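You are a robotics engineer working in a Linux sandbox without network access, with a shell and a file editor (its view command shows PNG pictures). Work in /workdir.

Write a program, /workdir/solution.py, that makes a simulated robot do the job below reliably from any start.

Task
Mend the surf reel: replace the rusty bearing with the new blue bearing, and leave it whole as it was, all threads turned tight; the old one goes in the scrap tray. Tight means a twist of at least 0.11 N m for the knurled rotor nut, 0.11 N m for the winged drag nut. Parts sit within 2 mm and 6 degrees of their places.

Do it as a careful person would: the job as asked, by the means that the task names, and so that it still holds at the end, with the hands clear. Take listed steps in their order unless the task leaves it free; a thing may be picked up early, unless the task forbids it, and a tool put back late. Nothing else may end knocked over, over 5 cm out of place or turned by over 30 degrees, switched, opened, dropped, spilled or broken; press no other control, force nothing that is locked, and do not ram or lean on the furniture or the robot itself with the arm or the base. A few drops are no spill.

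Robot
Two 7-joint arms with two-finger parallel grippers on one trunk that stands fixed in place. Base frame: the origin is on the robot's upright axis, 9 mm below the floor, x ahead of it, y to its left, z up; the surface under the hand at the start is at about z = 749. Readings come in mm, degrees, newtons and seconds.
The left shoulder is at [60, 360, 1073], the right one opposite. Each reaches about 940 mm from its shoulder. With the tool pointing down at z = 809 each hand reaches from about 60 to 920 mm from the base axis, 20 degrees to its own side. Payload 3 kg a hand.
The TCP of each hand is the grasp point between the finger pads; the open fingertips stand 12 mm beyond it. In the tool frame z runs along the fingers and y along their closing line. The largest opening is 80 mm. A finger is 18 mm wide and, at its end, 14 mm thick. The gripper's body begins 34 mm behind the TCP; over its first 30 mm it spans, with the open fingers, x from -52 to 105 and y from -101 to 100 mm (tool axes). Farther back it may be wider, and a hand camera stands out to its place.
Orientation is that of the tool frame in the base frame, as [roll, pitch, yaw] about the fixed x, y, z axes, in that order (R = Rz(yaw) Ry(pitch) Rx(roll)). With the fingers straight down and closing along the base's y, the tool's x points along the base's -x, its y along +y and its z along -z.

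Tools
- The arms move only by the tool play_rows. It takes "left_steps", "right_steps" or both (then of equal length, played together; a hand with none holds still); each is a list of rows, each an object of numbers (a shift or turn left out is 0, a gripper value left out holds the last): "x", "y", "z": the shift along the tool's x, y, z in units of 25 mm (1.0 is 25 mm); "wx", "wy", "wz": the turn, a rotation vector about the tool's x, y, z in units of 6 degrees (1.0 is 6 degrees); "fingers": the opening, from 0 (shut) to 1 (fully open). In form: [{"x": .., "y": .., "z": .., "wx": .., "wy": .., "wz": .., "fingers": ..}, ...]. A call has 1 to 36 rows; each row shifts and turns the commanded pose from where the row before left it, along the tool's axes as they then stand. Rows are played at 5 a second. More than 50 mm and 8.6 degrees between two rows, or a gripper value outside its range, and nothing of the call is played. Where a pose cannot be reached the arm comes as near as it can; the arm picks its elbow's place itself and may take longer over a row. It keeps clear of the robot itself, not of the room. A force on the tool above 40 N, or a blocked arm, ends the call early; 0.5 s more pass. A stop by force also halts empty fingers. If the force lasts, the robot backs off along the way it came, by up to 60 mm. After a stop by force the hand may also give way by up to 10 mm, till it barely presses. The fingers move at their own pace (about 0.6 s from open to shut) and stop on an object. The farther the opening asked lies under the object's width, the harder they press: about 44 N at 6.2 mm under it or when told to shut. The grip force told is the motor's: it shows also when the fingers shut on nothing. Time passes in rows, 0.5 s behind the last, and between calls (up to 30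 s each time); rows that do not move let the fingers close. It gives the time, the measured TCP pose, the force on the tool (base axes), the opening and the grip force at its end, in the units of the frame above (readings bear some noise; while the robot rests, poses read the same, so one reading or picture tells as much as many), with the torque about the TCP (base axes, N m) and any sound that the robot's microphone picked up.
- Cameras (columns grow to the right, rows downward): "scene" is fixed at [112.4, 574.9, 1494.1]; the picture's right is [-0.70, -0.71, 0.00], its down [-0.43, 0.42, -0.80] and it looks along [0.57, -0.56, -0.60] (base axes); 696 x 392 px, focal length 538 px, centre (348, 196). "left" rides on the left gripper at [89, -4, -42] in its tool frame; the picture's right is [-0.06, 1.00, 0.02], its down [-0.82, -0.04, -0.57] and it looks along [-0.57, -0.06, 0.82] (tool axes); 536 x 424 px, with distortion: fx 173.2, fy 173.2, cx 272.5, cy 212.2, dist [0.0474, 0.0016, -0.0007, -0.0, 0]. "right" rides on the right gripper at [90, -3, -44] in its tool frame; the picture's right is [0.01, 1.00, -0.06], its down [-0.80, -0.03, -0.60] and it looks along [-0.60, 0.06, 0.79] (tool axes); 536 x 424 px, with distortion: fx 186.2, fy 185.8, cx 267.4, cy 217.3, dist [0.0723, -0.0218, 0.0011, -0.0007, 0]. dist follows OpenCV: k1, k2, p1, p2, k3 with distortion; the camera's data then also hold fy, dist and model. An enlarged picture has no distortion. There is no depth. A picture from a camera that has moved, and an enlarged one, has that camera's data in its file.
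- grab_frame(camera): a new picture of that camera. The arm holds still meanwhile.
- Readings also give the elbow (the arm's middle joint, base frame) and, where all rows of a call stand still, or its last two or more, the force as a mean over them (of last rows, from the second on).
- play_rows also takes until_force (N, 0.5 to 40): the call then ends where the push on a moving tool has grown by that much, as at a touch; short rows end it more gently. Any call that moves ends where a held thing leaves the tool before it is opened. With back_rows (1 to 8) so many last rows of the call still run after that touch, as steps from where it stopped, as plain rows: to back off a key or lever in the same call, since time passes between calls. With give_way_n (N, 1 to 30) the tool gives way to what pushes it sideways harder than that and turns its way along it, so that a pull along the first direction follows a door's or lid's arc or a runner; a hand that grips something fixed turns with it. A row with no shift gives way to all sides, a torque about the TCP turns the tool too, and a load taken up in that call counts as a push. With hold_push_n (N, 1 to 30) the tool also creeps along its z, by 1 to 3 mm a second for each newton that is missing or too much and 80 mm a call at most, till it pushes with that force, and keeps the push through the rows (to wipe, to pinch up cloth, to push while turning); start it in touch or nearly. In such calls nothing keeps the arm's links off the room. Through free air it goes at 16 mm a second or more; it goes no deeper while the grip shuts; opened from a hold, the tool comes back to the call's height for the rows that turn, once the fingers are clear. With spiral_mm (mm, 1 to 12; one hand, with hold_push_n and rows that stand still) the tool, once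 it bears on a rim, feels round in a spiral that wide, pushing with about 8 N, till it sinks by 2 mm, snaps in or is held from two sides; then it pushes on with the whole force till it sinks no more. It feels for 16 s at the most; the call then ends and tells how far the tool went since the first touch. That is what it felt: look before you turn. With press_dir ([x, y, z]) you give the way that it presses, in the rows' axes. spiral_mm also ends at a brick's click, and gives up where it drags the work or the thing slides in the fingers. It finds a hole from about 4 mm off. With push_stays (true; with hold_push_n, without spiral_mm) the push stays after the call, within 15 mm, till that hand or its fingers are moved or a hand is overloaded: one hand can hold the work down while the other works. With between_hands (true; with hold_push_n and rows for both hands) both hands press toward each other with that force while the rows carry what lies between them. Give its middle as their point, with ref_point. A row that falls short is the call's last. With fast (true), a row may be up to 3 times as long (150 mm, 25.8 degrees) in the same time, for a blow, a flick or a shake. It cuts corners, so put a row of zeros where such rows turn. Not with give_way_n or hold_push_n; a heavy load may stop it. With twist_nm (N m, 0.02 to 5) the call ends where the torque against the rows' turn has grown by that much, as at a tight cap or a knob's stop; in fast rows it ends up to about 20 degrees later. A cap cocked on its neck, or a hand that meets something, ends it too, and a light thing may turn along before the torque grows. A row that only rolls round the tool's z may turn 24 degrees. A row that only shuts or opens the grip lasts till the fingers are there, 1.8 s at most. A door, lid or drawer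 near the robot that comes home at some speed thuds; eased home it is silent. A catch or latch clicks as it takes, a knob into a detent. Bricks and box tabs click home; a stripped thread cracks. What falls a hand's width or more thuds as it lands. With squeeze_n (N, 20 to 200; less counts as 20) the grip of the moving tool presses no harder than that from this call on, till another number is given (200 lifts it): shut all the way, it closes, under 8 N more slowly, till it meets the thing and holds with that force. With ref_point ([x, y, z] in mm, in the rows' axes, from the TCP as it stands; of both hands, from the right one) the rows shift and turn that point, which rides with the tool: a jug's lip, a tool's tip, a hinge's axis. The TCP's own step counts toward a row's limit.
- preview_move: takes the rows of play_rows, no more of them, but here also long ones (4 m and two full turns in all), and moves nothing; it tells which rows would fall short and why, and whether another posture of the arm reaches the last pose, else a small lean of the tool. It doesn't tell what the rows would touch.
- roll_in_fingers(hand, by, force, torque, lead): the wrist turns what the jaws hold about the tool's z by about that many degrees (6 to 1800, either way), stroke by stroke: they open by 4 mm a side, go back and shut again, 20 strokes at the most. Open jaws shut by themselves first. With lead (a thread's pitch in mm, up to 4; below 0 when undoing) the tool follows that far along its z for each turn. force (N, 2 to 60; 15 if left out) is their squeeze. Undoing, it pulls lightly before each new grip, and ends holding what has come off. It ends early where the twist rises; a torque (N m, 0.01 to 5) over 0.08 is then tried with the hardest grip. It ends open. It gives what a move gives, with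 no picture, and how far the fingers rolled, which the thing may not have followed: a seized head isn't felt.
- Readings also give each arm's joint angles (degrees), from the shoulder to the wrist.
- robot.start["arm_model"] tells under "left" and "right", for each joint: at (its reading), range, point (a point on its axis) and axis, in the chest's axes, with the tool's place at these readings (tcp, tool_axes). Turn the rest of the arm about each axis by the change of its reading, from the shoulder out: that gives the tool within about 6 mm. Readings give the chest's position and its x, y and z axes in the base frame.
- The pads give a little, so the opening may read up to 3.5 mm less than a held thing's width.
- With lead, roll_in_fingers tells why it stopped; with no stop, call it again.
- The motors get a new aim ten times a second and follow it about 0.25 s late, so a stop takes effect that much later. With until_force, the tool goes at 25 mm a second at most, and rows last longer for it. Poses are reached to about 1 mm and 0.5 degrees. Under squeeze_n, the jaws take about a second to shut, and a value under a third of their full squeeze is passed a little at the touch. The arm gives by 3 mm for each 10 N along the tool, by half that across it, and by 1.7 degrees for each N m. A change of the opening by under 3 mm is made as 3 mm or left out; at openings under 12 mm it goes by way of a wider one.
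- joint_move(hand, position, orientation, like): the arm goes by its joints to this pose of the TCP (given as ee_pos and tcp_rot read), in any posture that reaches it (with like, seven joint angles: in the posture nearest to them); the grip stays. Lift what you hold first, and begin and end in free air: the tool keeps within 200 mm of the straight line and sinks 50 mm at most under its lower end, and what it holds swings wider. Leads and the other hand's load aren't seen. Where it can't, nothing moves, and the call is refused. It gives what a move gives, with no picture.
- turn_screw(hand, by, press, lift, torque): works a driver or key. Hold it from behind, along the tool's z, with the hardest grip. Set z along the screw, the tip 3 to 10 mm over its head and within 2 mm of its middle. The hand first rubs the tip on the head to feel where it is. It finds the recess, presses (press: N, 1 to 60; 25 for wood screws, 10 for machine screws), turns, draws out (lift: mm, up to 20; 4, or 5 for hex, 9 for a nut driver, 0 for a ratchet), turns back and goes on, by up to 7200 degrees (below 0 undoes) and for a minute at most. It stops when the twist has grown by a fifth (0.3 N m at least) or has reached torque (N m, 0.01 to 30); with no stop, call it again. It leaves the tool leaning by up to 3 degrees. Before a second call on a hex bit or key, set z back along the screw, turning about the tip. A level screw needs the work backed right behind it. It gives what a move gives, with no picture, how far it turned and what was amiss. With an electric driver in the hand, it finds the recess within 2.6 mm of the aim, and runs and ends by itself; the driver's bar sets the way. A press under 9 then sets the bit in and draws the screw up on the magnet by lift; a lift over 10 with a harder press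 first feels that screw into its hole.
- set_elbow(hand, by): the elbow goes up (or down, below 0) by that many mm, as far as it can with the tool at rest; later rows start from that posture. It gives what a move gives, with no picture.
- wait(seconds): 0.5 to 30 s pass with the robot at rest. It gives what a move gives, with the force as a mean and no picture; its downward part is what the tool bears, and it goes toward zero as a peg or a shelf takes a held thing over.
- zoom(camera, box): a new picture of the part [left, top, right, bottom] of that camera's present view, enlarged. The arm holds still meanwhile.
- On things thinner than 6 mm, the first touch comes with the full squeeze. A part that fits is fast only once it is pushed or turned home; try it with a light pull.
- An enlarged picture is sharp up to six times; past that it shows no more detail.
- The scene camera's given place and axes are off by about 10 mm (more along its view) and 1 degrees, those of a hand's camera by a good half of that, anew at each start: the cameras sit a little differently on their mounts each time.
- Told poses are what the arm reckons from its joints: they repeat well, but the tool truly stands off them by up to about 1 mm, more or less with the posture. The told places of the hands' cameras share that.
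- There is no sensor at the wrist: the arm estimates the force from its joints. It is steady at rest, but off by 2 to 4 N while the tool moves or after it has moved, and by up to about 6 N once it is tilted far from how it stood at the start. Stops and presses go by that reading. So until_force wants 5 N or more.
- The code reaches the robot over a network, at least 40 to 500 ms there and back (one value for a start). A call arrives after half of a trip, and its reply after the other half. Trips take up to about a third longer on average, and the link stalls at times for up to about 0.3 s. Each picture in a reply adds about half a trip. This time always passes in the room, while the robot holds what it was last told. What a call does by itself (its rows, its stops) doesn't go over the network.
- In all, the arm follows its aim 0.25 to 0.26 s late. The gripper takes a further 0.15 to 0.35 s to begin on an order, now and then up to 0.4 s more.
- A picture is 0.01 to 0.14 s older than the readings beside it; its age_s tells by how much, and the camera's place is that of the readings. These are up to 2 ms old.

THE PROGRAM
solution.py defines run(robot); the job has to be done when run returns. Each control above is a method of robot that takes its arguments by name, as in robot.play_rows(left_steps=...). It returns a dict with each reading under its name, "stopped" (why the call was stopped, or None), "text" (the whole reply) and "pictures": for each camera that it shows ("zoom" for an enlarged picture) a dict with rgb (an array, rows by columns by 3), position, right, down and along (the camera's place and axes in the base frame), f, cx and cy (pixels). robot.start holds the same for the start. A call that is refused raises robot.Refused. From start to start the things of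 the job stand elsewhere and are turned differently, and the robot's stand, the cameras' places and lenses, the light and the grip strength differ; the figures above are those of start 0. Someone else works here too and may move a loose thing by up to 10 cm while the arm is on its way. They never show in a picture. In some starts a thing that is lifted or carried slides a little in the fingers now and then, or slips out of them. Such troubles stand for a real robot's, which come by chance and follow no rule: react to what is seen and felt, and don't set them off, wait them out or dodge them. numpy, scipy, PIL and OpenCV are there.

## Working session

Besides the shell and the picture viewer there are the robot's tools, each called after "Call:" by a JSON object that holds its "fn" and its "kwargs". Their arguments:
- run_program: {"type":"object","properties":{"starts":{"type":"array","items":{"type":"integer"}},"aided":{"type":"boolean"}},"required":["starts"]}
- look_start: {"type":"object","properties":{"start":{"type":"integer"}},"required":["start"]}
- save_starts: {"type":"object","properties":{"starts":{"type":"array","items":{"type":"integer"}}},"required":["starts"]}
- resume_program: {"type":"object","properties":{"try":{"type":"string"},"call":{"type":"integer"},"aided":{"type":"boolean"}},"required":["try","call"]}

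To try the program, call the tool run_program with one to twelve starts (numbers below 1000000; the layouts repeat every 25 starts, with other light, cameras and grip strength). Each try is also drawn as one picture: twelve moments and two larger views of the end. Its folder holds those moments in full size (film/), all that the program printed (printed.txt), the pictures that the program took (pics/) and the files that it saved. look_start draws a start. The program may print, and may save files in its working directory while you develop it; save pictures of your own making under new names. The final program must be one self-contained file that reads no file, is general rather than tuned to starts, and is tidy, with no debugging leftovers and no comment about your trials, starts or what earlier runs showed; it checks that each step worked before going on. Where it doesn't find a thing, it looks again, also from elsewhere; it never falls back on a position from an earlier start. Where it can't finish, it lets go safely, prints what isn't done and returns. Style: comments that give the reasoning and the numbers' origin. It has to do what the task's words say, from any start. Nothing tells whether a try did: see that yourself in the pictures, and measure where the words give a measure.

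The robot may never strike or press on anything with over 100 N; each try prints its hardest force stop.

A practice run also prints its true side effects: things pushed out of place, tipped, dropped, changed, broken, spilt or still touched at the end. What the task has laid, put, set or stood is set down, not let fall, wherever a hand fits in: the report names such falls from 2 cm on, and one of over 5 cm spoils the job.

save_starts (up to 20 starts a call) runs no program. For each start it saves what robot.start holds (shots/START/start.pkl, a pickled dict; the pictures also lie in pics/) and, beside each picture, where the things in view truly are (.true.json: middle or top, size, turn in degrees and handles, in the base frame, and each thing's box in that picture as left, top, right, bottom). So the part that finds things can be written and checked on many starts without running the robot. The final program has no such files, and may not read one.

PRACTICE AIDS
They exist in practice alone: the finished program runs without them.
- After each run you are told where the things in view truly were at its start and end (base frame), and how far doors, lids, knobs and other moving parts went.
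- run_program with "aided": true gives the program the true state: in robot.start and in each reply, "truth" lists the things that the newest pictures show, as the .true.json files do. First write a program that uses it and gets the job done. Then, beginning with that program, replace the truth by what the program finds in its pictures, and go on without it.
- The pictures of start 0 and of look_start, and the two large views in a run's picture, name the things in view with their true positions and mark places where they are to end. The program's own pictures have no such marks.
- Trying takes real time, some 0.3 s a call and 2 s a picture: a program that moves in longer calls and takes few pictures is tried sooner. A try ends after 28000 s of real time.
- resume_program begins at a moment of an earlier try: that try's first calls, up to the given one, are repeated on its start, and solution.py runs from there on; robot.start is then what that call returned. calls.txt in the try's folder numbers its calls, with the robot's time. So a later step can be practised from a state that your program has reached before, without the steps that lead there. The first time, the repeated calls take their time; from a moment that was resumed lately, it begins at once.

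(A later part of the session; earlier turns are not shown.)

```bash
cd /workdir; cat dev/d_fit.py dev/e_reel.py dev/f_part.py
```

```text
def spokes(count):
    angles = np.arange(count) * 2 * math.pi / count
    return np.stack([np.cos(angles), np.sin(angles), np.zeros(count)], -1)


def level_grid(middle, reach, pitch):
    steps = np.arange(-round(reach / pitch), round(reach / pitch) + 1) * pitch
    x, y = np.meshgrid(steps, steps, indexing="ij")
    return middle + np.stack([x, y, np.zeros_like(x)], -1)


def rim_pixels(view, middle, radius, wall, span, step=0):
    """Edge pixels within `span` mm of the outline of an upright disc whose top is at `middle`,
    and how far under that top each lies: where the wall faces the camera the outline is its foot.
    `step` is +1 or -1 where it's known to get brighter or darker outwards."""
    outward = spokes(120)
    drop = np.where(outward @ (view.eye - middle) > radius, wall, 0.0)
    offsets = np.linspace(-span, span, 2 * round(span / 0.08) + 1)
    points = (middle - drop[:, None] * UP)[:, None] + outward[:, None] * (radius + offsets)[:, None]
    slope = np.gradient(cv2.GaussianBlur(view.colours(points), (0, 1), 2.0), axis=1)
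    strength = np.nan_to_num(step * slope.sum(-1) if step else np.linalg.norm(slope, axis=-1))
    best = np.clip(strength.argmax(1), 1, len(offsets) - 2)
    before, peak, after = (strength[np.arange(len(best)), best + k] for k in (-1, 0, 1))
    clear = (peak > np.maximum(before, after)) & (peak > 0.3 * np.median(peak))
    between = 0.5 * (after - before) / np.maximum(2 * peak - before - after, 1e-6)  # the parabola's top
    found = radius + offsets[best] + between * (offsets[1] - offsets[0])
    return view.project(middle - drop[:, None] * UP + outward * found[:, None])[clear], drop[clear]


def rim_misfit(view, pixels, drop, middle, radius):
    return np.linalg.norm((view.on_level(pixels, middle[2] - drop) - middle)[:, :2], axis=1) - radius


def spot_flange(view, guess, reach):
    """Middle of the spool's pale flange round the black drag nut, and how well it matches (0 to 1)."""
    grid = level_grid(guess, reach + 30, 0.5)
    grey = view.colours(grid).mean(-1)
    grey = np.nan_to_num(grey, nan=np.nanmedian(grey))
    radius = np.linalg.norm(level_grid(TCP, 30, 0.5), axis=-1)
    pattern = np.select([radius < 17, radius < 27.5], [0.0, 1.0], 0.35).astype(np.float32)
    match = cv2.matchTemplate(grey, pattern, cv2.TM_CCOEFF_NORMED)
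    i, j = np.unravel_index(match.argmax(), match.shape)
    return grid[i + 60, j + 60], float(match[i, j])


def ramp(value, low, high):
    return np.clip(np.nan_to_num((value - low) / (high - low)), 0, 1)


def reel_likeness(view, feet):
    """How much the picture looks like the whole reel standing at each of these places (0 to 1):
    orange skirt, teal line, pale flange, black nut."""
    toward = (view.eye - feet) * (1, 1, 0)
    toward /= np.linalg.norm(toward, axis=-1, keepdims=True) + 1e-6
    aside = np.cross(UP, toward)

    def band(radius, height, angles):
        ways = [toward * math.cos(a) + aside * math.sin(a) for a in np.radians(angles)]
        return np.array([view.colours(feet + radius * way + height * UP) for way in ways]) + 4

    skirt, line = band(28, 124, (-30, 0, 30)), band(25, 146, (-30, 0, 30))
    flange, nut = band(23, 157, (-100, -50, 0, 50, 100)), band(8, 162, (0, 120, 240))
    orange = ramp((skirt[..., 0] - skirt[..., 1:].max(-1)) / skirt.sum(-1), 0.05, 0.18).mean(0)
    teal = ramp(np.minimum(line[..., 1] - line[..., 0], 3 * (line[..., 1] - 0.9 * line[..., 2]))
                / line.sum(-1), 0.02, 0.12).mean(0)
    ring = ramp(flange.min(-1) / nut.max(-1).mean(0), 1.1, 2.0).mean(0)
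    return ((orange + 0.1) * (teal + 0.3) * (ring + 0.1) / 1.573).astype(np.float32)


def reel_candidates(views):
    """Likely places of the reel's foot, the best first. The cameras disagree by a
    centimetre or two, so each one's evidence is spread that far before they are added."""
    feet = level_grid(np.array([600.0, 0.0, TABLE]), 480, 4)
    maps = [reel_likeness(view, feet) for view in views]
    votes = sum(cv2.GaussianBlur(cv2.dilate(m, np.ones((7, 7))), (0, 0), 2.5) for m in maps)
    found = []
    while len(found) < 3 and votes.max() > 0.3:
        best = np.unravel_index(votes.argmax(), votes.shape)
        found.append(feet[best])
        votes[np.linalg.norm(feet - feet[best], axis=-1) < 70] = 0
    return found


def calibrate(views, guess):
    """The hand camera's error, and the middles of the spool's flange and of the drag nut's disc.
    Both rims must come out at one place from every view."""
    spread = np.repeat([6.0, 0.6], 3)  # how far the told camera pose may be off
    pixels = [view.project(spot_flange(view, guess, 30)[0]) for view in views]

    def middles_apart(q):
        for view in views:
            view.correct(q[:6])
        return np.concatenate([(view.on_level(pixel, q[8]) - q[6:])[:2] for view, pixel in zip(views, pixels)]
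                              + [q[:6] / spread, (q[8:] - guess[2]) / 20])

    def rims_apart(q):
        misfits = [0.1 * q[:6] / spread]
        for view, (flange, nut) in zip(views, rims):
            view.correct(q[:6])
            misfits += [rim_misfit(view, *flange, q[6:9], q[12]), rim_misfit(view, *nut, q[9:12], q[13])]
        return np.concatenate(misfits)

    q = least_squares(middles_apart, np.r_[np.zeros(6), guess]).x
    q = np.r_[q, q[6:] + 5.5 * UP, 27.3, 16.9]
    for span in (3.0, 1.5, 0.8):
        rims = []
        for view in views:
            view.correct(q[:6])
            edge, drop = rim_pixels(view, q[6:9], q[12], 1.0, span, -1)
            far = drop == 0  # the flange's near side shows two edges close together
            rims.append(((edge[far], drop[far]), rim_pixels(view, q[9:12], q[13], 4.6, span, +1)))
        fit = least_squares(rims_apart, q, loss="cauchy", f_scale=span / 4)
        q = fit.x
    rims_apart(q)
    return q[:6], q[6:9], q[9:12], float(np.median(abs(fit.fun)))


def rotor_angle(views, foot):
    """Direction of the rotor's bail. The dark tops of its two arms give the angle, the bright wire the side."""
    ring = spokes(16)
    arms = np.vstack([ring * (6.0, 3.1, 0) + (0, side * 35.0, 56) for side in (1, -1)])
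    outward = 0.8 * np.vstack([ring, ring])
    wire = np.array([heading(a) for a in range(-70, 71, 5)])

    def brightness(points, angle):
        return np.array([np.log(view.colours(foot + points @ turned(angle, 0).T).mean(-1) + 10) for view in views])

    def arm_edges(angle):
        step = brightness(arms + outward, angle) - brightness(arms - outward, angle)
        return np.nansum(np.minimum(np.maximum(step, -0.5 * step), 0.5))

    def wire_gleam(angle):
        inside, on, outside = (brightness(wire * r + (51 + 5 * wire[:, :1]) * UP, angle) for r in (36.5, 38.7, 41))
        return np.nansum(np.minimum(abs(on - inside), 0.3) + np.minimum(abs(on - outside), 0.3))

    angles = np.arange(-90, 90, 0.5)
    scores = np.array([arm_edges(angle) for angle in angles])
    angle = angles[sum(np.roll(scores, k) for k in range(-2, 3)).argmax()]
    return float(max((angle, angle + 180), key=wire_gleam))


# How well a pixel has a colour (0 to 1), given as shares of the bare table's red, green and blue.
# The limits leave room for shade and for the colours' own scatter.

def blue(r, g, b):
    return ramp((b - r) / (b + r), 0.12, 0.28) * ramp(b / g, 1.1, 1.3)


def teal(r, g, b):
    return ramp(g / r, 1.05, 1.3) * ramp(g / b, 0.85, 0.95)


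def red(r, g, b):
    return ramp(r / np.maximum(g, b), 1.5, 2.0)


def orange(r, g, b):
    return ramp(r / g, 1.1, 1.35) * ramp(r / b, 1.3, 1.8)


def rusty(r, g, b):
    return ramp(r / g, 1.1, 1.28) * ramp(r / g, 2.4, 2.0) * ramp(g / b, 0.85, 1.0) * ramp(g, 0.78, 0.62)


def brass(r, g, b):
    return ramp(g / b, 1.15, 1.5) * ramp(r / g, 1.55, 1.35) * ramp(r / g, 0.85, 0.95)


def pale(r, g, b):
    return ramp(np.min([r, g, b], 0) / np.max([r, g, b], 0), 0.58, 0.74) * ramp(g, 0.42, 0.68)


def black(r, g, b):
    return ramp(np.max([r, g, b], 0), 0.85, 0.65)


def edge_field(image, faint):
    """Edges as complex numbers of twice their direction, so that either sign counts. All that are stronger
    than `faint` count alike: steel on the grey table has next to no contrast."""
    along_x, along_y = np.gradient(cv2.GaussianBlur(image, (0, 0), 0.8), axis=(0, 1))
    edges = np.nan_to_num(((along_x + 1j * along_y) ** 2).sum(-1))
    return edges / (abs(edges) + faint ** 2)


def summed(values, weights):
    return cv2.filter2D(values.astype(np.float32), -1, weights.astype(np.float32), borderType=cv2.BORDER_CONSTANT)


class Shape:
    """A part as a set of tubes: colour, inner and outer radius, bottom and top, and for
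    those that aren't whole, from which x to which. `lies` are the ways it comes to rest on a table."""

    def __init__(self, *tubes, lies=(UPRIGHT, ON_EDGE), ribs=0):
        self.lies, self.colours = lies, [tube[0] for tube in tubes]
        self.radius, self.height = (max(tube[k] for tube in tubes) for k in (2, 4))
        self.round = all(len(tube) == 5 for tube in tubes)
        self.pitch = max(0.5, self.radius / 35)  # mm a pixel of its drawings
        grain = self.pitch / 1.8  # fine enough to leave no pixel empty
        layers = np.outer(np.linspace(0, self.height, math.ceil(self.height / grain) + 1), UP)
        grid = (level_grid(TCP, self.radius, grain).reshape(-1, 1, 3) + layers).reshape(-1, 3)
        measures = np.hypot(grid[:, 0], grid[:, 1]), grid[:, 2], grid[:, 0]
        points, faces = [], []
        for n, (_, *limits) in enumerate(tubes):
            depths = np.array([(measures[k // 2] - limit) * (-1) ** k for k, limit in enumerate(limits)])
            skin = abs(depths.min(0) - grain / 2) < 0.51 * grain
            points.append(grid[skin] - self.height / 2 * UP)
            faces.append(6 * n + depths[:, skin].argmin(0))
        self.points, self.faces = np.vstack(points), np.concatenate(faces)
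        outer_wall = self.faces == 6 * len(tubes) - 5
        self.ribs = 3 * (outer_wall & (np.sin(ribs * np.angle(self.points @ (1, 1j, 0))) > 0))

    def rest_height(self, lie):
        """How high its middle is when it touches the table."""
        return -(self.points @ turned(0, *lie)[2]).min()

    def drawings(self, eye, lie, angles):
        """Which of its faces shows where (255 for none), seen from `eye` and drawn on the level of its middle."""
        points = self.points @ turned(0, *lie).T
        order = np.argsort(points[:, 2])  # what is higher is drawn later
        points, faces = points[order], (self.faces + self.ribs * (lie == ON_EDGE))[order]
        scale = eye[2] / (eye[2] - points[:, 2])
        spread, shift = points @ (1, 1j, 0) * scale, eye @ (1, 1j, 0) * (1 - scale)
        for angle in np.radians(angles):
            flat = (spread * np.exp(1j * angle) + shift) / self.pitch
            cells = np.round([flat.real, flat.imag]).astype(int)
            half = abs(cells).max() + 3
            drawing = np.full((2 * half + 1, 2 * half + 1), 255, np.uint8)
            drawing[tuple(cells + half)] = faces
            yield drawing

    def matches(self, view, guess, reach, lie, angles):
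        """For each angle, how well the picture shows it within `reach` of the guess (0 to 1), and where.
        Its lines must be there both along and across it, or any straight edge would pass for a ring on edge."""
        middle = self.rest_height(lie) * UP
        places = level_grid(guess, reach + self.radius + self.height / 2 + 2, self.pitch)
        image = view.colours(places + middle)
        edges = edge_field(np.log(image + 20), 0.03)
        shares = np.moveaxis((cv2.GaussianBlur(image, (0, 0), 0.8) + 4) / (view.white + 4), -1, 0)
        tints = [colour(*shares) for colour in self.colours]
        in_reach = abs(places - guess).max(-1) < reach
        for angle, drawing in zip(angles, self.drawings(view.eye - guess - middle, lie, angles)):
            lines = edge_field((drawing[..., None] == np.unique(drawing)).astype(np.float32), 0.4)
            across = (lines * np.exp(-2j * math.radians(angle))).real > 0
            fits = [np.maximum(summed(edges.real, some.real) + summed(edges.imag, some.imag), 0) / abs(some).sum()
                    for some in lines * abs(lines) * [across, ~across]]
            walls = (drawing % 6 < 2) == (lie[0] % 180 == 0)  # these are in shade, or mirror the table
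            trust = (drawing < 255) * np.where(walls, 0.25, 1)
            colour = sum(summed(tint, trust * (drawing // 6 == n)) for n, tint in enumerate(tints)) / trust.sum()
            score = np.sqrt(fits[0] * fits[1]) * colour ** 2 * in_reach
            i, j = np.unravel_index(score.argmax(), score.shape)
            peak = np.s_[max(i - 3, 0):i + 4, max(j - 3, 0):j + 4]
            weights = np.maximum(score[peak] - 0.8 * score[i, j], 1e-12)
            yield score[i, j], *np.tensordot(weights, places[peak], 2) / weights.sum()

    def spot(self, views, guess, reach, lies=None):
        """How it lies and points by all the views, and each view's score and place for that."""
        def best(lie, angles, guesses, within):
            angles = [0] if self.round and lie[0] % 180 == 0 else angles
            found = np.array([list(self.matches(*each, within, lie, angles)) for each in zip(views, guesses)])
            k = found[..., 0].sum(0).argmax()
            return lie, float(angles[k]), found[:, k, 0], found[:, k, 1:]

        def refined(lie):
            _, angle, _, places = best(lie, range(0, 360, 12), [guess] * len(views), reach)
            return best(lie, angle + np.arange(-7, 8), places, 4)

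        # Upright and upside down, a ring has the same outline, and the lines inside it are faint.
        return max(map(refined, lies or self.lies),
                   key=lambda found: found[2].sum() * (1.25 if self.round and found[0] == UPSIDE_DOWN else 1))


def spot_tray(view, guess, reach):
    """Corners of the yellow tray (100 by 80 mm, its rim 22 mm up), or None."""
    grid = level_grid(guess, reach, 2)
    r, g, b = np.moveaxis(view.colours(grid + 20 * UP) + 4, -1, 0)
    mask = cv2.morphologyEx(np.uint8((r > 1.8 * b) & (g > 0.61 * r)), cv2.MORPH_CLOSE, np.ones((3, 3)))
    for outline in cv2.findContours(mask, cv2.RETR_EXTERNAL, cv2.CHAIN_APPROX_SIMPLE)[0]:
        box = cv2.minAreaRect(outline)
        if abs(2 * np.sort(box[1]) - (80, 100)).sum() < 35 and cv2.contourArea(outline) > 0.7 * np.prod(box[1]):
            return np.array([grid[0, 0] + (2 * i, 2 * j, 0) for j, i in cv2.boxPoints(box)])
    return None
```

```bash
cd /workdir; cat dev/g_bench.py; cat dev/e1.py dev/e2.py dev/z_trace.py dev/tr.sh
```

```text
def hand_hull(opening):
    """Points on the underside of the fingers, palm, side box, camera and wrist, in tool axes."""
    gap = opening / 2
    slabs = [(-9, 9, gap, gap + 14, 12), (-12, 12, gap, gap + 26, -15), (-34, 34, 0, 101, -34),
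             (-52, -34, 0, 45, -40), (34, 105, 0, 26, -36), (-55, 55, 0, 55, -130)]
    return np.array([(x, side * y, z) for x0, x1, y0, y1, z in slabs for side in (1, -1)
                     for x in np.linspace(x0, x1, 2 + int((x1 - x0) / 15))
                     for y in np.linspace(y0, y1, 2 + int((y1 - y0) / 15))])


def clearance(points, posts):
    """The least distance of the points from upright cylinders (x, y, top, radius)."""
    aside = np.linalg.norm(points[:, None, :2] - posts[:, :2], axis=-1) - posts[:, 3]
    return np.maximum(aside, points[:, None, 2] - posts[:, 2]).min()


def busy_cells(view, cells):
    """Where the table isn't bare: any edge in the picture, or no picture."""
    shade = np.log(cv2.GaussianBlur(view.colours(cells), (0, 0), 1.0) + 20)
    edges = np.hypot(*np.gradient(shade, axis=(0, 1))).max(-1)
    return ~(edges < max(0.028, 5 * np.nanpercentile(edges, 25)))


def changed_pixels(before, now):
    """How much each pixel differs between two pictures from one place, soft shadows and a pixel's shift aside."""
    shades = [np.log(cv2.GaussianBlur(view.rgb, (0, 0), 0.7) + 40) for view in (before, now)]
    old, new = (shade - cv2.GaussianBlur(shade, (0, 0), 2) for shade in shades)
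    return abs(new - np.clip(new, cv2.erode(old, None), cv2.dilate(old, None))).mean(-1)


class Bench:
    """The table round the reel: finding things on it, picking them up and setting them down.
    The first of the hands works; the other helps with what lies beyond its reach."""

    def __init__(self, hands, axis, facing, parts):
        self.hands, self.hand = hands, hands[0]
        self.axis, self.facing, self.parts = axis, facing, parts
        self.tray = self.held = None
        self.cells = self.room = self.first_survey = None

    def near_reel(self, behind, left):
        return self.axis + behind * heading(self.facing) + left * heading(self.facing + 90)

    def posts(self, but):
        """Everything known to stand on the table, as cylinders for `clearance`."""
        things = [(self.near_reel(behind, left) + top * UP, radius) for behind, left, top, radius in (
            (0, 0, SHAFT_TOP, 5), (0, 0, NECK_TOP, 25), (55, 0, 80, 25), (97, 0, 112, 22),  # shaft, body, stem, post
            (45, 58, 45, 21), (5, 0, 6, 53), (65, 0, 6, 53))]  # crank, base plate
        for part in self.parts:
            if part is but:
                continue
            if part.place is None:
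                things.append((self.axis + (part.seat + part.shape.height) * UP, part.shape.radius + 2))
            else:
                points = part.placed(part.shape.points) - part.place
                things.append((part.place + points[:, 2].max() * UP, np.hypot(*points.T[:2]).max()))
        if self.tray is not None:
            rim = np.linspace(self.tray, np.roll(self.tray, 1, axis=0), 9).reshape(-1, 3)
            things += [(point + 22 * UP, 6) for point in 0.9 * rim + 0.1 * self.tray.mean(0)]
        return np.array([(*top, radius) for top, radius in things])

    # ----- Moving -----

    def use(self, hand):
        if hand is not self.hand:
            self.rise()
            self.hand.stand_aside()
            self.hand = hand
        if hand.white is None:
            bare = self.near_reel(-200, 40 * hand.sign)
            self.look_down(bare, 260)
            hand.white = np.median(hand.close_up(bare, 90).rgb, (0, 1))

    def hand_for(self, place, rather=None):
        tcp = at_height(place, self.axis[2] + CRUISE + 12)
        able = [hand for hand in (rather or self.hands[0], *self.hands) if hand.reaches(tcp, attitude(0))]
        return able[0] if able else min(self.hands, key=lambda hand: np.linalg.norm(tcp - hand.shoulder))

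    def rise(self):
        hand = self.hand
        hand.move(at_height(hand.aim, max(hand.aim[2], self.axis[2] + CRUISE)))

    def travel(self, goal, yaw, lean=0.0, point=None, opening=None):
        """Up, across above the reel, and down to the goal; False if it doesn't get there."""
        hand = self.hand
        point = hand.point if point is None else np.array(point, float)
        cruise = self.axis[2] + CRUISE
        above = at_height(goal, max(goal[2], cruise)) - attitude(yaw, lean) @ point
        for attempt in range(3):
            if hand.wound_up or attempt == 2:
                hand.unwind(cruise + 70 - (hand.axes @ point)[2])  # on the way the tool may sink by 50 mm
            hand.point = TCP  # a straight line of the TCP stays in reach, one of the point may not
            top = at_height(hand.aim, max(hand.aim[2], cruise - (hand.axes @ point)[2]))
            legs = [(top, hand.yaw, hand.lean)] * 2 if top[2] > hand.aim[2] + 1 else []
            if abs(lean - hand.lean) > 10:  # turning while it leans would take the wrist out of reach
                legs += [(hand.towards(top), hand.yaw, 0), (hand.towards(above), yaw, 0)]
            arrived = hand.follow(legs + [(above, yaw, lean)])
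            hand.point = point
            if arrived and not (hand.wound_up and attempt == 0):
                if opening is not None:
                    hand.open(opening)
                if goal[2] < cruise and not hand.feel(goal, force=12, step=5):
                    return False
                hand.drop_drift()
                return True
        return False

    # ----- Looking -----

    def look_down(self, place, height, yaw=0.0):
        return self.travel(self.hand.towards(place + height * UP), yaw, point=TIPS)

    def look_round(self, target, radius, side=0):
        """Two close views from opposite sides. What is left of the camera's error cancels between them."""
        hand = self.hand
        first, second = sorted(hand.yaws(side - 180, side), key=lambda yaw: abs(yaw - hand.yaw))
        self.look_down(target, max(128, self.axis[2] + CRUISE - target[2]), first)
        view = hand.close_up(target, radius)
        hand.roll(second - hand.yaw)
        return [view, hand.close_up(target, radius)]

    def survey(self):
        """Look over the table from in front of the reel and note how much bare room each spot has."""
        self.look_down(self.near_reel(-140, 0), 350)
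        view = self.hand.picture()
        self.cells = level_grid(self.axis, 400, 2.5)
        bare = ~busy_cells(view, self.cells)
        self.room = 2.5 * cv2.distanceTransform(bare.astype(np.uint8), cv2.DIST_L2, 5)
        self.first_survey = self.first_survey or view
        return view

    def patches(self, near, yaw, count=None):
        """Take the camera over the table patch by patch, the nearest first."""
        places = [self.near_reel(*offset) for offset in product((-240, -90, 60), range(-450, 451, 150))]
        for place in sorted(places, key=lambda place: np.linalg.norm(place - near))[:count]:
            if self.look_down(place, 260, yaw * self.hand.sign):
                yield place

    def likely_places(self, part):
        """Where the part was left; then where the table has changed and no other part accounts for that."""
        if part.place is not None:
            yield part.place
        self.use(self.hands[0])
        view = self.survey()
        change = changed_pixels(self.first_survey, view)
        known = [np.vstack([self.axis + 40 * spokes(12) + height * UP for height in (84, 176)])]  # the reel's head
        known += [each.placed(each.shape.points) for each in self.parts if each is not part and each.place is not None]
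        for points, thickness in product(known, (cv2.FILLED, 7)):
            cv2.drawContours(change, [cv2.convexHull(np.int32(view.project(points)))], 0, 0, thickness)
        cells = level_grid(self.near_reel(-50, 0), 350, 2.5)[32:-32]  # beyond, the robot sees itself
        change = np.nan_to_num(view.colours(cells + part.shape.height / 2 * UP, change))
        change = cv2.GaussianBlur(change, (0, 0), part.shape.radius / 3.5) * math.sqrt(part.shape.radius)
        for _ in range(6):
            if change.max() > 0.07:  # parts give 0.09 to 0.45, what hasn't moved mostly under 0.05
                place = cells[np.unravel_index(change.argmax(), change.shape)]
                change[np.linalg.norm(cells - place, axis=-1) < part.shape.radius + 20] = 0
                yield place

    def likenesses(self, part):
        """Whatever looks like the part: first nearby and lying as it did, then anywhere, from another side."""
        near = self.near_reel(-60, 0) if part.place is None else part.place
        for yaw, count, lies in ((0, 12, None if part is self.held else [part.lie]), (-90, None, None)):
            for patch in self.patches(near, yaw, count):
                view = self.hand.close_up(patch, 110)
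                found = [part.shape.spot([view], patch + 71 * heading(a), 52, lies)[2:] for a in range(45, 360, 90)]
                yield from (guess for (score,), (guess,) in sorted(found, key=lambda each: -each[0][0]) if score > 0.25)

    def sight(self, part, guess):
        """How well a close look at the guess matches the part, and its place, angle and lie by that."""
        guess, shape, posts = at_height(guess, self.axis[2]), part.shape, self.posts(part)

        def unhidden(side):
            eyes = np.outer((1, -1), heading(side * self.hand.sign)) * CAMERA[0] + (CRUISE + 54) * UP
            return min(clearance(guess + np.linspace(0.1 * eyes, eyes, 12).reshape(-1, 3), posts), shape.radius)

        views = self.look_round(guess + shape.height / 2 * UP, shape.radius + 28, max((0, 45, 90), key=unhidden))
        lie, angle, scores, (one, other) = shape.spot(views, guess, 28)
        score, raised = min(scores.mean(), 1.5 * scores.min()), 0.0
        if self.hand.fix.any():  # calibrated views differ only where it lies higher, as on the base plate
            base = views[1].eye - views[0].eye
            share = (one - other) @ base / (base @ base)
            raised = share * (views[0].eye[2] - guess[2] - shape.height / 2)
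            if not -4 < raised < 12 or np.linalg.norm(one - other - share * base) > 4:
                score = 0.0
        return score, (one + other) / 2 + raised * (raised > 2.8) * UP, angle, lie

    def locate(self, part, hand=None):
        """Find the part, wherever it has rolled or been moved to. Another reel lies in pieces
        on this table, so a fair match counts only at a likely place."""
        for guesses, best in ((self.likely_places(part), FAIR), (self.likenesses(part), GOOD)):
            found = None
            for guess in guesses:
                self.use(self.hand_for(guess, hand))
                score, *pose = self.sight(part, guess)
                if score > best:
                    best, found = score, (self.hand, *pose)
                if score > GOOD:
                    break
            if found:
                finder, part.place, part.angle, part.lie = found
                return self.use(finder)
        raise Stuck(f"the {part.name} wasn't found")

    def locate_tray(self):
        if self.sight_tray(spot_tray(self.survey(), self.axis, 450) if self.tray is None else self.tray):
            return
        for patch in self.patches(self.axis, 0):
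            if self.sight_tray(spot_tray(self.hand.picture(), patch, 250)):
                return
        raise Stuck("the scrap tray wasn't found")

    def sight_tray(self, corners):
        if corners is None:
            return False
        self.look_down(corners.mean(0), 220)
        self.tray = spot_tray(self.hand.picture(), corners.mean(0), 200)
        return self.tray is not None

    # ----- Choosing a grip -----

    def usual_grips(self, part):
        low, high = self.hand.yaws(-180, 90)
        if part.grip.lean:
            yaws = self.hand.side_yaw(part.place) + np.array([0, 15, -15, 30, -30])
        else:
            yaws = wrapped(part.angle) + np.arange(-360, 361, 15 if part.shape.round else 180)
            yaws = sorted((yaw for yaw in yaws if low <= yaw <= high), key=abs)
        return [(yaw, part.grip) for yaw in yaws]

    def waist_grips(self, part):
        """Grips for a part that has fallen over or lies hemmed in. The hand is upright, or leans by 24 degrees,
        which is as far as the camera clears the table; tipping back from there stands the part up."""
        hand, shape, tilt = self.hand, part.shape, part.lie[0]
        height, width, offset = part.waist
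        waists = part.placed(np.array([(0, y, height - shape.height / 2) for y in {offset, -offset}]))
        waists = waists[waists[:, 2] > waists[:, 2].max() - 5]
        low, high = hand.yaws(-180, 90)
        for waist, turn, lean in product(waists, range(-360, 361, 180 if offset else 15), (24, 0)):
            yaw = wrapped(part.angle) + turn
            if not low <= yaw <= high or lean and abs(yaw - hand.outward(waist)) > 125:
                continue
            by_waist = tilt % 180 == 0 or turn % 180 == 0
            by_faces = shape.round and turn % 90 == 0
            across = width if by_waist else shape.height if by_faces else 0
            opening = min((across or math.hypot(width, shape.height)) + 11, 80)
            either_way = tilt == 180 or shape.round and UPSIDE_DOWN not in shape.lies
            rights = bool(tilt and lean and by_waist and (either_way or turn % 360 == 180))
            axes = attitude(yaw, lean)
            tcp = waist - 6 * axes[:, 2]  # any deeper and the palm meets the spool
            tcp[2] = max(tcp[2], part.place[2] + 0.8 - (hand_hull(0) @ axes[2]).min())
            liking = 20 * rights - lean / 8 - 15 * (not across)
            yield liking, yaw, Grip(tuple(axes.T @ (part.place - tcp)), 0, opening, lean, rights)

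    def roominess(self, foot, yaw, grip, posts):
        """Merit of a grip by the room that it leaves the hand; far below 0 where the hand would meet something."""
        axes = attitude(yaw, grip.lean)
        tcp = foot - axes @ grip.foot
        if not self.hand.reaches(tcp, axes):
            return -500
        free = clearance(tcp + hand_hull(grip.opening) @ axes.T, posts)
        beside = foot - self.cells[0, 0] + np.outer((1, -1), heading(yaw + 90)) * (grip.opening / 2 + 17)
        i, j = np.clip(np.round(beside[:, :2] / 2.5).astype(int), 0, len(self.room) - 1).T
        return min(15, free, 8 * free - 16) + min(*self.room[i, j], 5) / 2

    def best_grip(self, part, failed):
        """The usual grip if there is room for it, else one that stands the part up, else one that gets it out."""
        posts = self.posts(part)
        usual = [] if part.lie[0] else self.usual_grips(part)
        choices = [(30 - n / 8, *each) for n, each in enumerate(usual)] + list(self.waist_grips(part))

        def merit(choice):
            liking, yaw, grip = choice
            failures = sum(abs(yaw - other) < 25 for other, lean in failed if lean == grip.lean)
            return liking + self.roominess(part.place, yaw, grip, posts) - 18 * failures

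        return max(choices, key=merit)[1:]

    def free_spot(self, part, taker, yaw, lean):
        """The nearest bare spot in front of the reel, with its yaw, where the held part can be left for `taker`."""
        hand = self.hand
        spots, room = self.cells[::4, ::4].reshape(-1, 3), self.room[::4, ::4].ravel()
        ahead = (self.axis - spots) @ heading(self.facing)
        needs = max(part.shape.radius, part.grip.opening / 2 + 14) + 10
        spots = spots[(room > needs) & (ahead > 100) & (ahead < 290)]
        posts, hull = self.posts(part), hand_hull(hand.load.opening)
        cost = np.linalg.norm((spots - self.near_reel(-120, 40 * taker.sign)) * (2, 1, 0), axis=1)  # shun the edge
        for other in self.parts:  # beside a tall part the palm couldn't come down for a flat one
            if other.place is not None and part.shape.height > other.shape.height + 32:
                cost += 4 * np.maximum(130 - np.linalg.norm(spots - other.place, axis=1), 0)
        for spot in spots[np.argsort(cost)]:
            yaw = hand.side_yaw(spot) if lean < -5 else yaw
            axes = attitude(yaw, lean)
            tcp = spot - axes @ hand.point
            if (hand.reaches(tcp + CRUISE * UP, axes) and hand.reaches(tcp, axes) and self.hand_for(spot, taker) is taker
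                    and clearance(spot[None], posts) > needs + 12 and clearance(tcp + hull @ axes.T, posts) > 12):
                return spot, yaw
        raise Stuck(f"there is no room on the table for the {part.name}")

    # ----- Handling -----

    def pick(self, part, foot, yaw, grip=None, squeeze=200):
        """Grip the part whose foot is there; the hand's point is then that foot."""
        hand, grip = self.hand, grip or part.grip
        fingertips = ((hand_hull(0) - grip.foot) @ attitude(0, grip.lean)[2]).min()
        above = foot + UP * (np.ptp(part.shape.points @ turned(0, *part.lie)[2]) + 5 - fingertips)
        if not self.travel(above, yaw, grip.lean, grip.foot, grip.opening):
            return False
        hand.settle(above, 0.6)
        if not hand.feel(foot, force=10) and hand.place[2] > foot[2] + 1.5:
            return False
        hand.settle(foot, 0.6)
        if not hand.grip(grip.width, squeeze) and grip.width or hand.width < 3:
            hand.open(grip.opening)
            return False
        # The jaws centre it between them; along them it stays where it stood.
        hand.point = np.where((1, 0, 1), hand.axes.T @ (foot - hand.tcp), hand.point)
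        self.held, hand.load = part, replace(grip, width=hand.width)
        return True

    def lower(self, part, spot, yaw, lean=0.0):
        """Stand the held part on the spot and let go of it; False, still holding it, if something is in the way."""
        hand = self.hand
        if self.travel(spot + 12 * UP, yaw, lean):
            hand.feel(spot - UP, force=8, step=2)
        if hand.place[2] > spot[2] + 8:
            return False
        part.place, part.angle, self.held = spot, yaw, None
        hand.open(hand.load.opening)
        return True

    def set_down(self, part, taker, yaw=0.0, lean=None):
        lean = self.hand.lean if lean is None else lean
        for _ in range(TRIES):
            spot, yaw = self.free_spot(part, taker, yaw, lean)
            if self.lower(part, spot, yaw, lean):
                return
            self.room[np.linalg.norm(self.cells - spot, axis=-1) < 80] = 0  # something has been put there
        raise Stuck(f"the {part.name} can't be set down")

    def stand_up(self, part, taker):
        """Set the part, just gripped by its waist, down in the open and as nearly upright as the table lets the
        hand lean; it tips the rest of the way. From any other grip, only turn it to suit one that rights it."""
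        hand, tilt = self.hand, part.lie[0]
        if not hand.load.rights:
            turn = hand.yaw - part.angle if tilt % 180 and not hand.load.lean else 180
            yaw = hand.sign * wrapped(hand.sign * turn - 225)
            return self.set_down(part, taker, np.clip(yaw, *hand.yaws(-180, 90)))
        body = (part.placed(part.shape.points) - hand.tcp) @ hand.axes
        for lean in range(max(24 - tilt, -60), 25):
            up = attitude(0, lean)[2]
            lowest = min((body @ up).min(), (hand_hull(0) @ up).min() - 2)
            if (body @ up).min() - lowest < 8:
                break
        self.rise()
        hand.point = body.mean(0) + up * (lowest - body.mean(0) @ up)
        self.set_down(part, taker, -45 * hand.sign, lean)

    def fetch(self, part, taker):
        """Get the part into the taker's usual grip; if it lies too far off, the other hand brings it nearer."""
        failed = []
        for _ in range(3 * TRIES):
            self.locate(part, taker)
            yaw, grip = self.best_grip(part, failed)
            ready = grip is part.grip and self.hand is taker
            if not ready:
                self.survey()
            with suppress(Slipped):
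                if not (self.pick(part, part.place, yaw, grip) and self.hand.feel(self.hand.aim + 12 * UP, force=12)):
                    self.hand.open(grip.opening)
                    failed.append((yaw, grip.lean))
                    if len(failed) == 2:
                        self.take_stock(part)
                    continue
                if ready:
                    return
                failed = []
                if grip is part.grip:
                    self.set_down(part, taker)
                else:
                    self.stand_up(part, taker)
        raise Stuck(f"the {part.name} can't be picked up")

    def take_stock(self, but):
        """Find everything anew, as something may have been moved into the hand's way."""
        for part in self.parts:
            if part.place is not None and part is not but:
                self.locate(part)
        self.locate_tray()
        self.survey()

    def scrap(self, part):
        for _ in range(TRIES):
            self.locate(part)
            self.locate_tray()
            if cv2.pointPolygonTest(self.tray[:, :2].astype(np.float32), tuple(part.place[:2]), True) > 3:
                return self.use(self.hands[0])
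            floor = self.tray.mean(0) + 4 * UP
            hand = self.hand_for(floor)
            self.fetch(part, hand)
            posts = self.posts(part)
            yaw, _ = max(self.usual_grips(part), key=lambda each: round(self.roominess(floor, *each, posts) / 4))
            with suppress(Slipped):
                if not self.lower(part, floor, yaw):
                    self.set_down(part, hand)
        raise Stuck(f"the {part.name} isn't in the scrap tray")


def _dump(job,k):
    b=job.bench
    _pk.dump(dict(k=k,calls=_S['calls'],job={a:v for a,v in vars(job).items() if isinstance(v,(float,int,np.ndarray))},
      parts={a:dict(place=v.place,angle=v.angle,lie=v.lie) for a,v in vars(job).items() if isinstance(v,Part)},
      hands=[(h.side,h.fix,h.yaw,h.lean,h.point,h.first_pose,{**h.first_picture,'rgb':None}) for h in job.hands],facing=b.facing,tray=b.tray),open('state%02d.pk'%k,'wb'))
_steps=Repair.steps;_OUT=[];_FROM=[0,99]
def steps(job):
    _S['job']=job
    def wrap(k,name,step):
        def g():
            _LOG['tag']='%02d '%k+name.split()[-1];_t('=====',k,name);t=job.hands[0].reply['clock'];step();_dump(job,k+1)
            _OUT.append('%d:%.0f'%(k,job.bench.hand.reply['clock']-t))
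            if k==1: print('axis',job.axis,'slack %.2f'%job.slack,job.wing,job.bench.facing,job.hand.side)
        return name,g
    return [wrap(k,*s) for k,s in enumerate(_steps(job))][_FROM[0]:_FROM[1]]
Repair.steps=steps
_run=run
def run(robot):
    _run(_Robot(robot));print(*_OUT)
def run(robot):
    job=_S['job']=Repair(robot);h,o=job.hands;job.axis=ax=np.array([621.62, 60.39, 740.8])
    def look():
        r=robot.grab_frame(camera=h.side)
        return [((np.array(t['centre'])-ax)[2].round(),t.get('tilt')) for t in r.get('truth') or [] if 'retainer' in t['name']]
    Z=lambda z:ax+z*UP
    for method in ('twist','gentle','slow'):
      for hold,rise in ((35.3,59),(36.3,59),(34.3,59),(35.8,59),(36.6,52)):
        h.point=np.array([0,-hold,rise]);h.move(Z(90),0,0);h.move(Z(84),0,0);h.settle(Z(84),.6);F0=h.read('contact_force')
        h.grip(job.rotor);s=f"{method} {hold} {rise} w={h.width} {h.place-ax} dF={h.read('contact_force')-F0}";p=h.place;fs=[]
        if method=='twist':
            for k in range(4):
                h.move(p+UP*3*(k+1),(15,-15,15,0)[k],turn=4);fs.append((h.place-p)[2])
        elif method=='gentle':
            for k in range(8): h.move(p+UP*1.5*(k+1));fs.append((h.place-p)[2])
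        else: fs.append(h.move(p+UP*12,step=.8,until_force=15))
        ok=h.move(p+UP*40,step=4,until_force=12);print(s,np.array(fs),ok,look())
        ok=h.feel(Z(84.3),step=2)
        if h.place[2]-ax[2]>85.5: print('not down',h.place-ax)
        h.open(17)
_I=Hand.__init__
def _init(self,robot,side):
    robot.start.setdefault('pictures',{});robot.start['pictures']=robot.start['pictures'] or {};robot.start['pictures'].setdefault(side,None);_I(self,robot,side)
Hand.__init__=_init
# ---------------- development trace ----------------
np.set_printoptions(precision=1, suppress=True, linewidth=200)
_TR = open("trace.txt", "w"); _S = {"job": None, "calls": 0}
def _t(*a): print(*a, file=_TR, flush=True)
def _state(h):
    j = _S["job"]; ax = j.axis if j is not None and j.axis is not None else np.zeros(3)
    return f"#{_S['calls']} t={h.reply['clock']} {h.side[0]} at={h.place-ax} y={h.yaw:.0f} l={h.lean:.0f} w={h.width} g={h.read('grasp_force'):.0f} F={h.read('contact_force')} Tz={h.read('torque')[2]} j={h.read('joint angles')[[2,0,1,6]].round()} err={h.place-h.aim} nud={h.nudge}"
def _wrap(cls, name, depth):
    f = getattr(cls, name)
    def g(self, *a, **k):
        r = f(self, *a, **k)
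        h = self if isinstance(self, Hand) else self.hand
        args = [x.name if isinstance(x, Part) else round(x, 1) for x in a if isinstance(x, (Part, int, float))]
        if h is not None: _t(" " * depth + name, *args, "->", r if not isinstance(r, (list, View, tuple)) else round(r[0], 2) if name == "sight" else "..", _state(h))
        return r
    setattr(cls, name, g)
for _n in ("move", "roll", "feel", "grip", "settle", "press", "unwind"): _wrap(Hand, _n, 4)
for _n in ("travel", "pick", "set_down", "fetch", "lower", "sight", "sight_tray", "stand_up"): _wrap(Bench, _n, 2)
class _Robot:
    def __init__(s, r): s.r = r; s.start = r.start; s.Refused = r.Refused
    def __getattr__(s, n):
        f = getattr(s.r, n)
        def g(**k):
            _S["calls"] += 1; r = f(**k)
            known = ('clock', 'left_', 'right_', 'chest ', 'left joints', 'right joints', 'stops so far')
            if n in ("play_rows", "joint_move"):
                for l in r["text"].split("\n"):
                    if not l.startswith(known): _t("      |", l[:200])
                    if "left the tool" in l or "passed its limit" in l or "out of reach" in l and _S.get("oor") != _LOG["tag"]:
                        print("!!", r["clock"], _LOG["tag"], l[:50])
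                        if "out of reach" in l: _S["oor"] = _LOG["tag"]
            if n in ("zoom", "grab_frame"): _note(r)
            return r
        return g
_SEEN = {}
def _note(r):
    names = [t["name"] for t in r.get("truth") or []]
    for t in r.get("truth") or []:
        if names.count(t["name"]) > 1 or "pawl" in t["name"]: continue
        c = np.array(t.get("centre") or t.get("top")); old = _SEEN.get(t["name"]); _SEEN[t["name"]] = c
        j = _S["job"]; ax = j.axis if j.axis is not None else np.zeros(3)
        if old is None or np.linalg.norm(c - old) > 1.9: _t("   TRUTH", r.get("clock"), t["name"], None if old is None else old - ax, "->", c - ax, t.get("yaw"), t.get("tilt"))
_sr = Shape.spot
def _spot(self, views, *a):
    r = _sr(self, views, *a); ax = _S["job"].axis; _t("   spot", r[0], r[1], *r[2].round(2), *(r[3] - (0 if ax is None else ax))[:2, :2]); return r
Shape.spot = _spot
def _truth(job, hand=None):
    h = hand or job.hand; out = {}
    for cam in (h.side, "scene"):
        for t in job.robot.grab_frame(camera=cam).get("truth") or []: out.setdefault(t["name"], t)
    return out
# usage: tr.sh run start step [grep -v pattern]
awk "/===== $3 /{f=1} /===== $(($3+1)) /{f=0} f" /workdir/runs/$1_start$2/trace.txt | grep -v "${4:-XXXX}" | sed -e 's/ Tz=.*//; s/  */ /g; s/\[ /[/g; s/ t=[0-9.]*//; s/ -> / /; s/; the commanded.*//; s/stopped in row/stop/; s/the force on the tool/force/; s/ g=[0-9]*//' | cut -c1-150
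```

```bash
cd /workdir; ls runs | tail -30; cat runs/068_start161/printed.txt; ls runs/068_start161 | head -60; sed -n '690,790p' runs/068_start161/calls.txt | cut -c1-200
```

```text
064_start78
064_start80
064_start84
064_start85
065_start101
065_start102
065_start104
065_start107
065_start108
065_start110
066_start126
066_start127
066_start128
066_start131
067_start125
067_start130
067_start133
067_start136
068_start150
068_start151
068_start152
068_start153
068_start154
068_start155
068_start156
068_start157
068_start158
068_start159
068_start160
068_start161
axis [785.8 154.1 749. ] slack 1.29 108.0 4.0 left
Couldn't refit and tighten the rotor nut: the rotor nut doesn't get tight.
Not done: refit and tighten the rotor nut; turn the rotor back; refit the clicker gear; refit the shim; refit the spool; refit and tighten the drag nut; check the reel; check the scrap tray.
0:37 1:25 2:130 3:30 4:22 5:32 6:36 7:286 8:50 9:41 10:76 11:71 12:123 13:50 14:51
calls.txt
film
film.png
pics
printed.txt
solution.py
state01.pk
state02.pk
state03.pk
state04.pk
state05.pk
state06.pk
state07.pk
state08.pk
state09.pk
state10.pk
state11.pk
state12.pk
state13.pk
state14.pk
state15.pk
trace.txt
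v000_00-reel.pkl
v001_00-reel.pkl
v002_00-reel.pkl
v003_00-reel.pkl
v004_00-reel.pkl
v005_00-reel.pkl
v006_00-reel.pkl
v007_01-tray.pkl
v008_01-tray.pkl
v009_01-tray.pkl
v010_01-tray.pkl
v011_01-tray.pkl
v012_01-tray.pkl
v013_01-tray.pkl
v014_01-tray.pkl
v015_02-nut.pkl
v016_03-spool.pkl
v017_05-shim.pkl
v018_06-gear.pkl
v019_07-nut.pkl
v020_08-rotor.pkl
v021_08-rotor.pkl
v022_08-rotor.pkl
v023_09-retainer.pkl
v024_10-bearing.pkl
v025_11-tray.pkl
v026_11-tray.pkl
v027_11-tray.pkl
v028_11-tray.pkl
v029_11-tray.pkl
v030_11-tray.pkl
v031_11-tray.pkl
v032_11-tray.pkl
v033_12-bearing.pkl
v034_12-bearing.pkl
v035_12-bearing.pkl
v036_12-bearing.pkl
v037_12-bearing.pkl
690 1462.2 s play_rows
691 1463.5 s play_rows
692 1467.3 s play_rows
693 1468.6 s play_rows
694 1471.7 s play_rows
695 1472.9 s play_rows
696 1476.8 s play_rows
697 1478.0 s play_rows
698 1479.7 s play_rows
699 1481.2 s play_rows
700 1483.5 s play_rows
701 1484.8 s play_rows
702 1485.9 s play_rows
703 1487.5 s play_rows
704 1489.1 s play_rows
705 1490.3 s play_rows
706 1493.4 s play_rows
707 1495.3 s play_rows
708 1499.2 s play_rows
709 1500.4 s play_rows
710 1503.7 s play_rows
711 1505.7 s play_rows
712 1509.5 s play_rows
713 1510.8 s play_rows
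714 1514.0 s play_rows
715 1515.3 s play_rows
716 1518.2 s play_rows
717 1519.4 s play_rows
718 1522.6 s play_rows
719 1523.8 s play_rows
720 1527.7 s play_rows
721 1529.0 s play_rows
722 1532.4 s play_rows
723 1533.7 s play_rows
724 1537.6 s play_rows
725 1539.2 s play_rows
726 1542.6 s play_rows
727 1544.3 s play_rows
728 1548.2 s play_rows
729 1549.5 s play_rows
730 1551.8 s play_rows
731 1553.3 s play_rows
732 1556.2 s play_rows
733 1557.3 s play_rows
734 1560.4 s play_rows
735 1561.7 s play_rows
736 1565.5 s play_rows
737 1566.8 s play_rows
738 1568.0 s play_rows
739 1569.6 s play_rows
740 1571.4 s play_rows
741 1572.7 s play_rows
742 1575.8 s play_rows
743 1577.0 s play_rows
744 1580.9 s play_rows
745 1582.2 s play_rows
746 1585.3 s play_rows
747 1587.7 s play_rows
748 1591.6 s play_rows
749 1592.8 s play_rows
750 1596.3 s play_rows
751 1597.8 s play_rows
752 1601.7 s play_rows
753 1603.0 s play_rows
754 1606.3 s play_rows
755 1607.6 s play_rows
756 1611.4 s play_rows
757 1612.7 s play_rows
758 1614.4 s play_rows
759 1615.6 s play_rows
760 1617.9 s play_rows
761 1619.1 s play_rows
762 1622.3 s play_rows
763 1623.6 s play_rows
764 1627.5 s play_rows
765 1628.7 s play_rows
766 1631.8 s play_rows
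767 1633.4 s play_rows
768 1637.3 s play_rows
769 1638.6 s play_rows
770 1641.8 s play_rows
771 1643.0 s play_rows
772 1646.9 s play_rows
773 1648.2 s play_rows
774 1650.5 s play_rows
775 1651.9 s play_rows
776 1654.4 s play_rows
777 1655.7 s play_rows
778 1658.8 s play_rows
779 1660.9 s play_rows
780 1664.8 s play_rows
781 1666.0 s play_rows
782 1667.2 s play_rows
783 1668.4 s play_rows
784 1670.1 s play_rows
785 1671.3 s play_rows
786 1673.3 s play_rows
787 1674.4 s play_rows
788 1675.5 s play_rows
789 1680.7 s play_rows
790 1684.8 s play_rows
```

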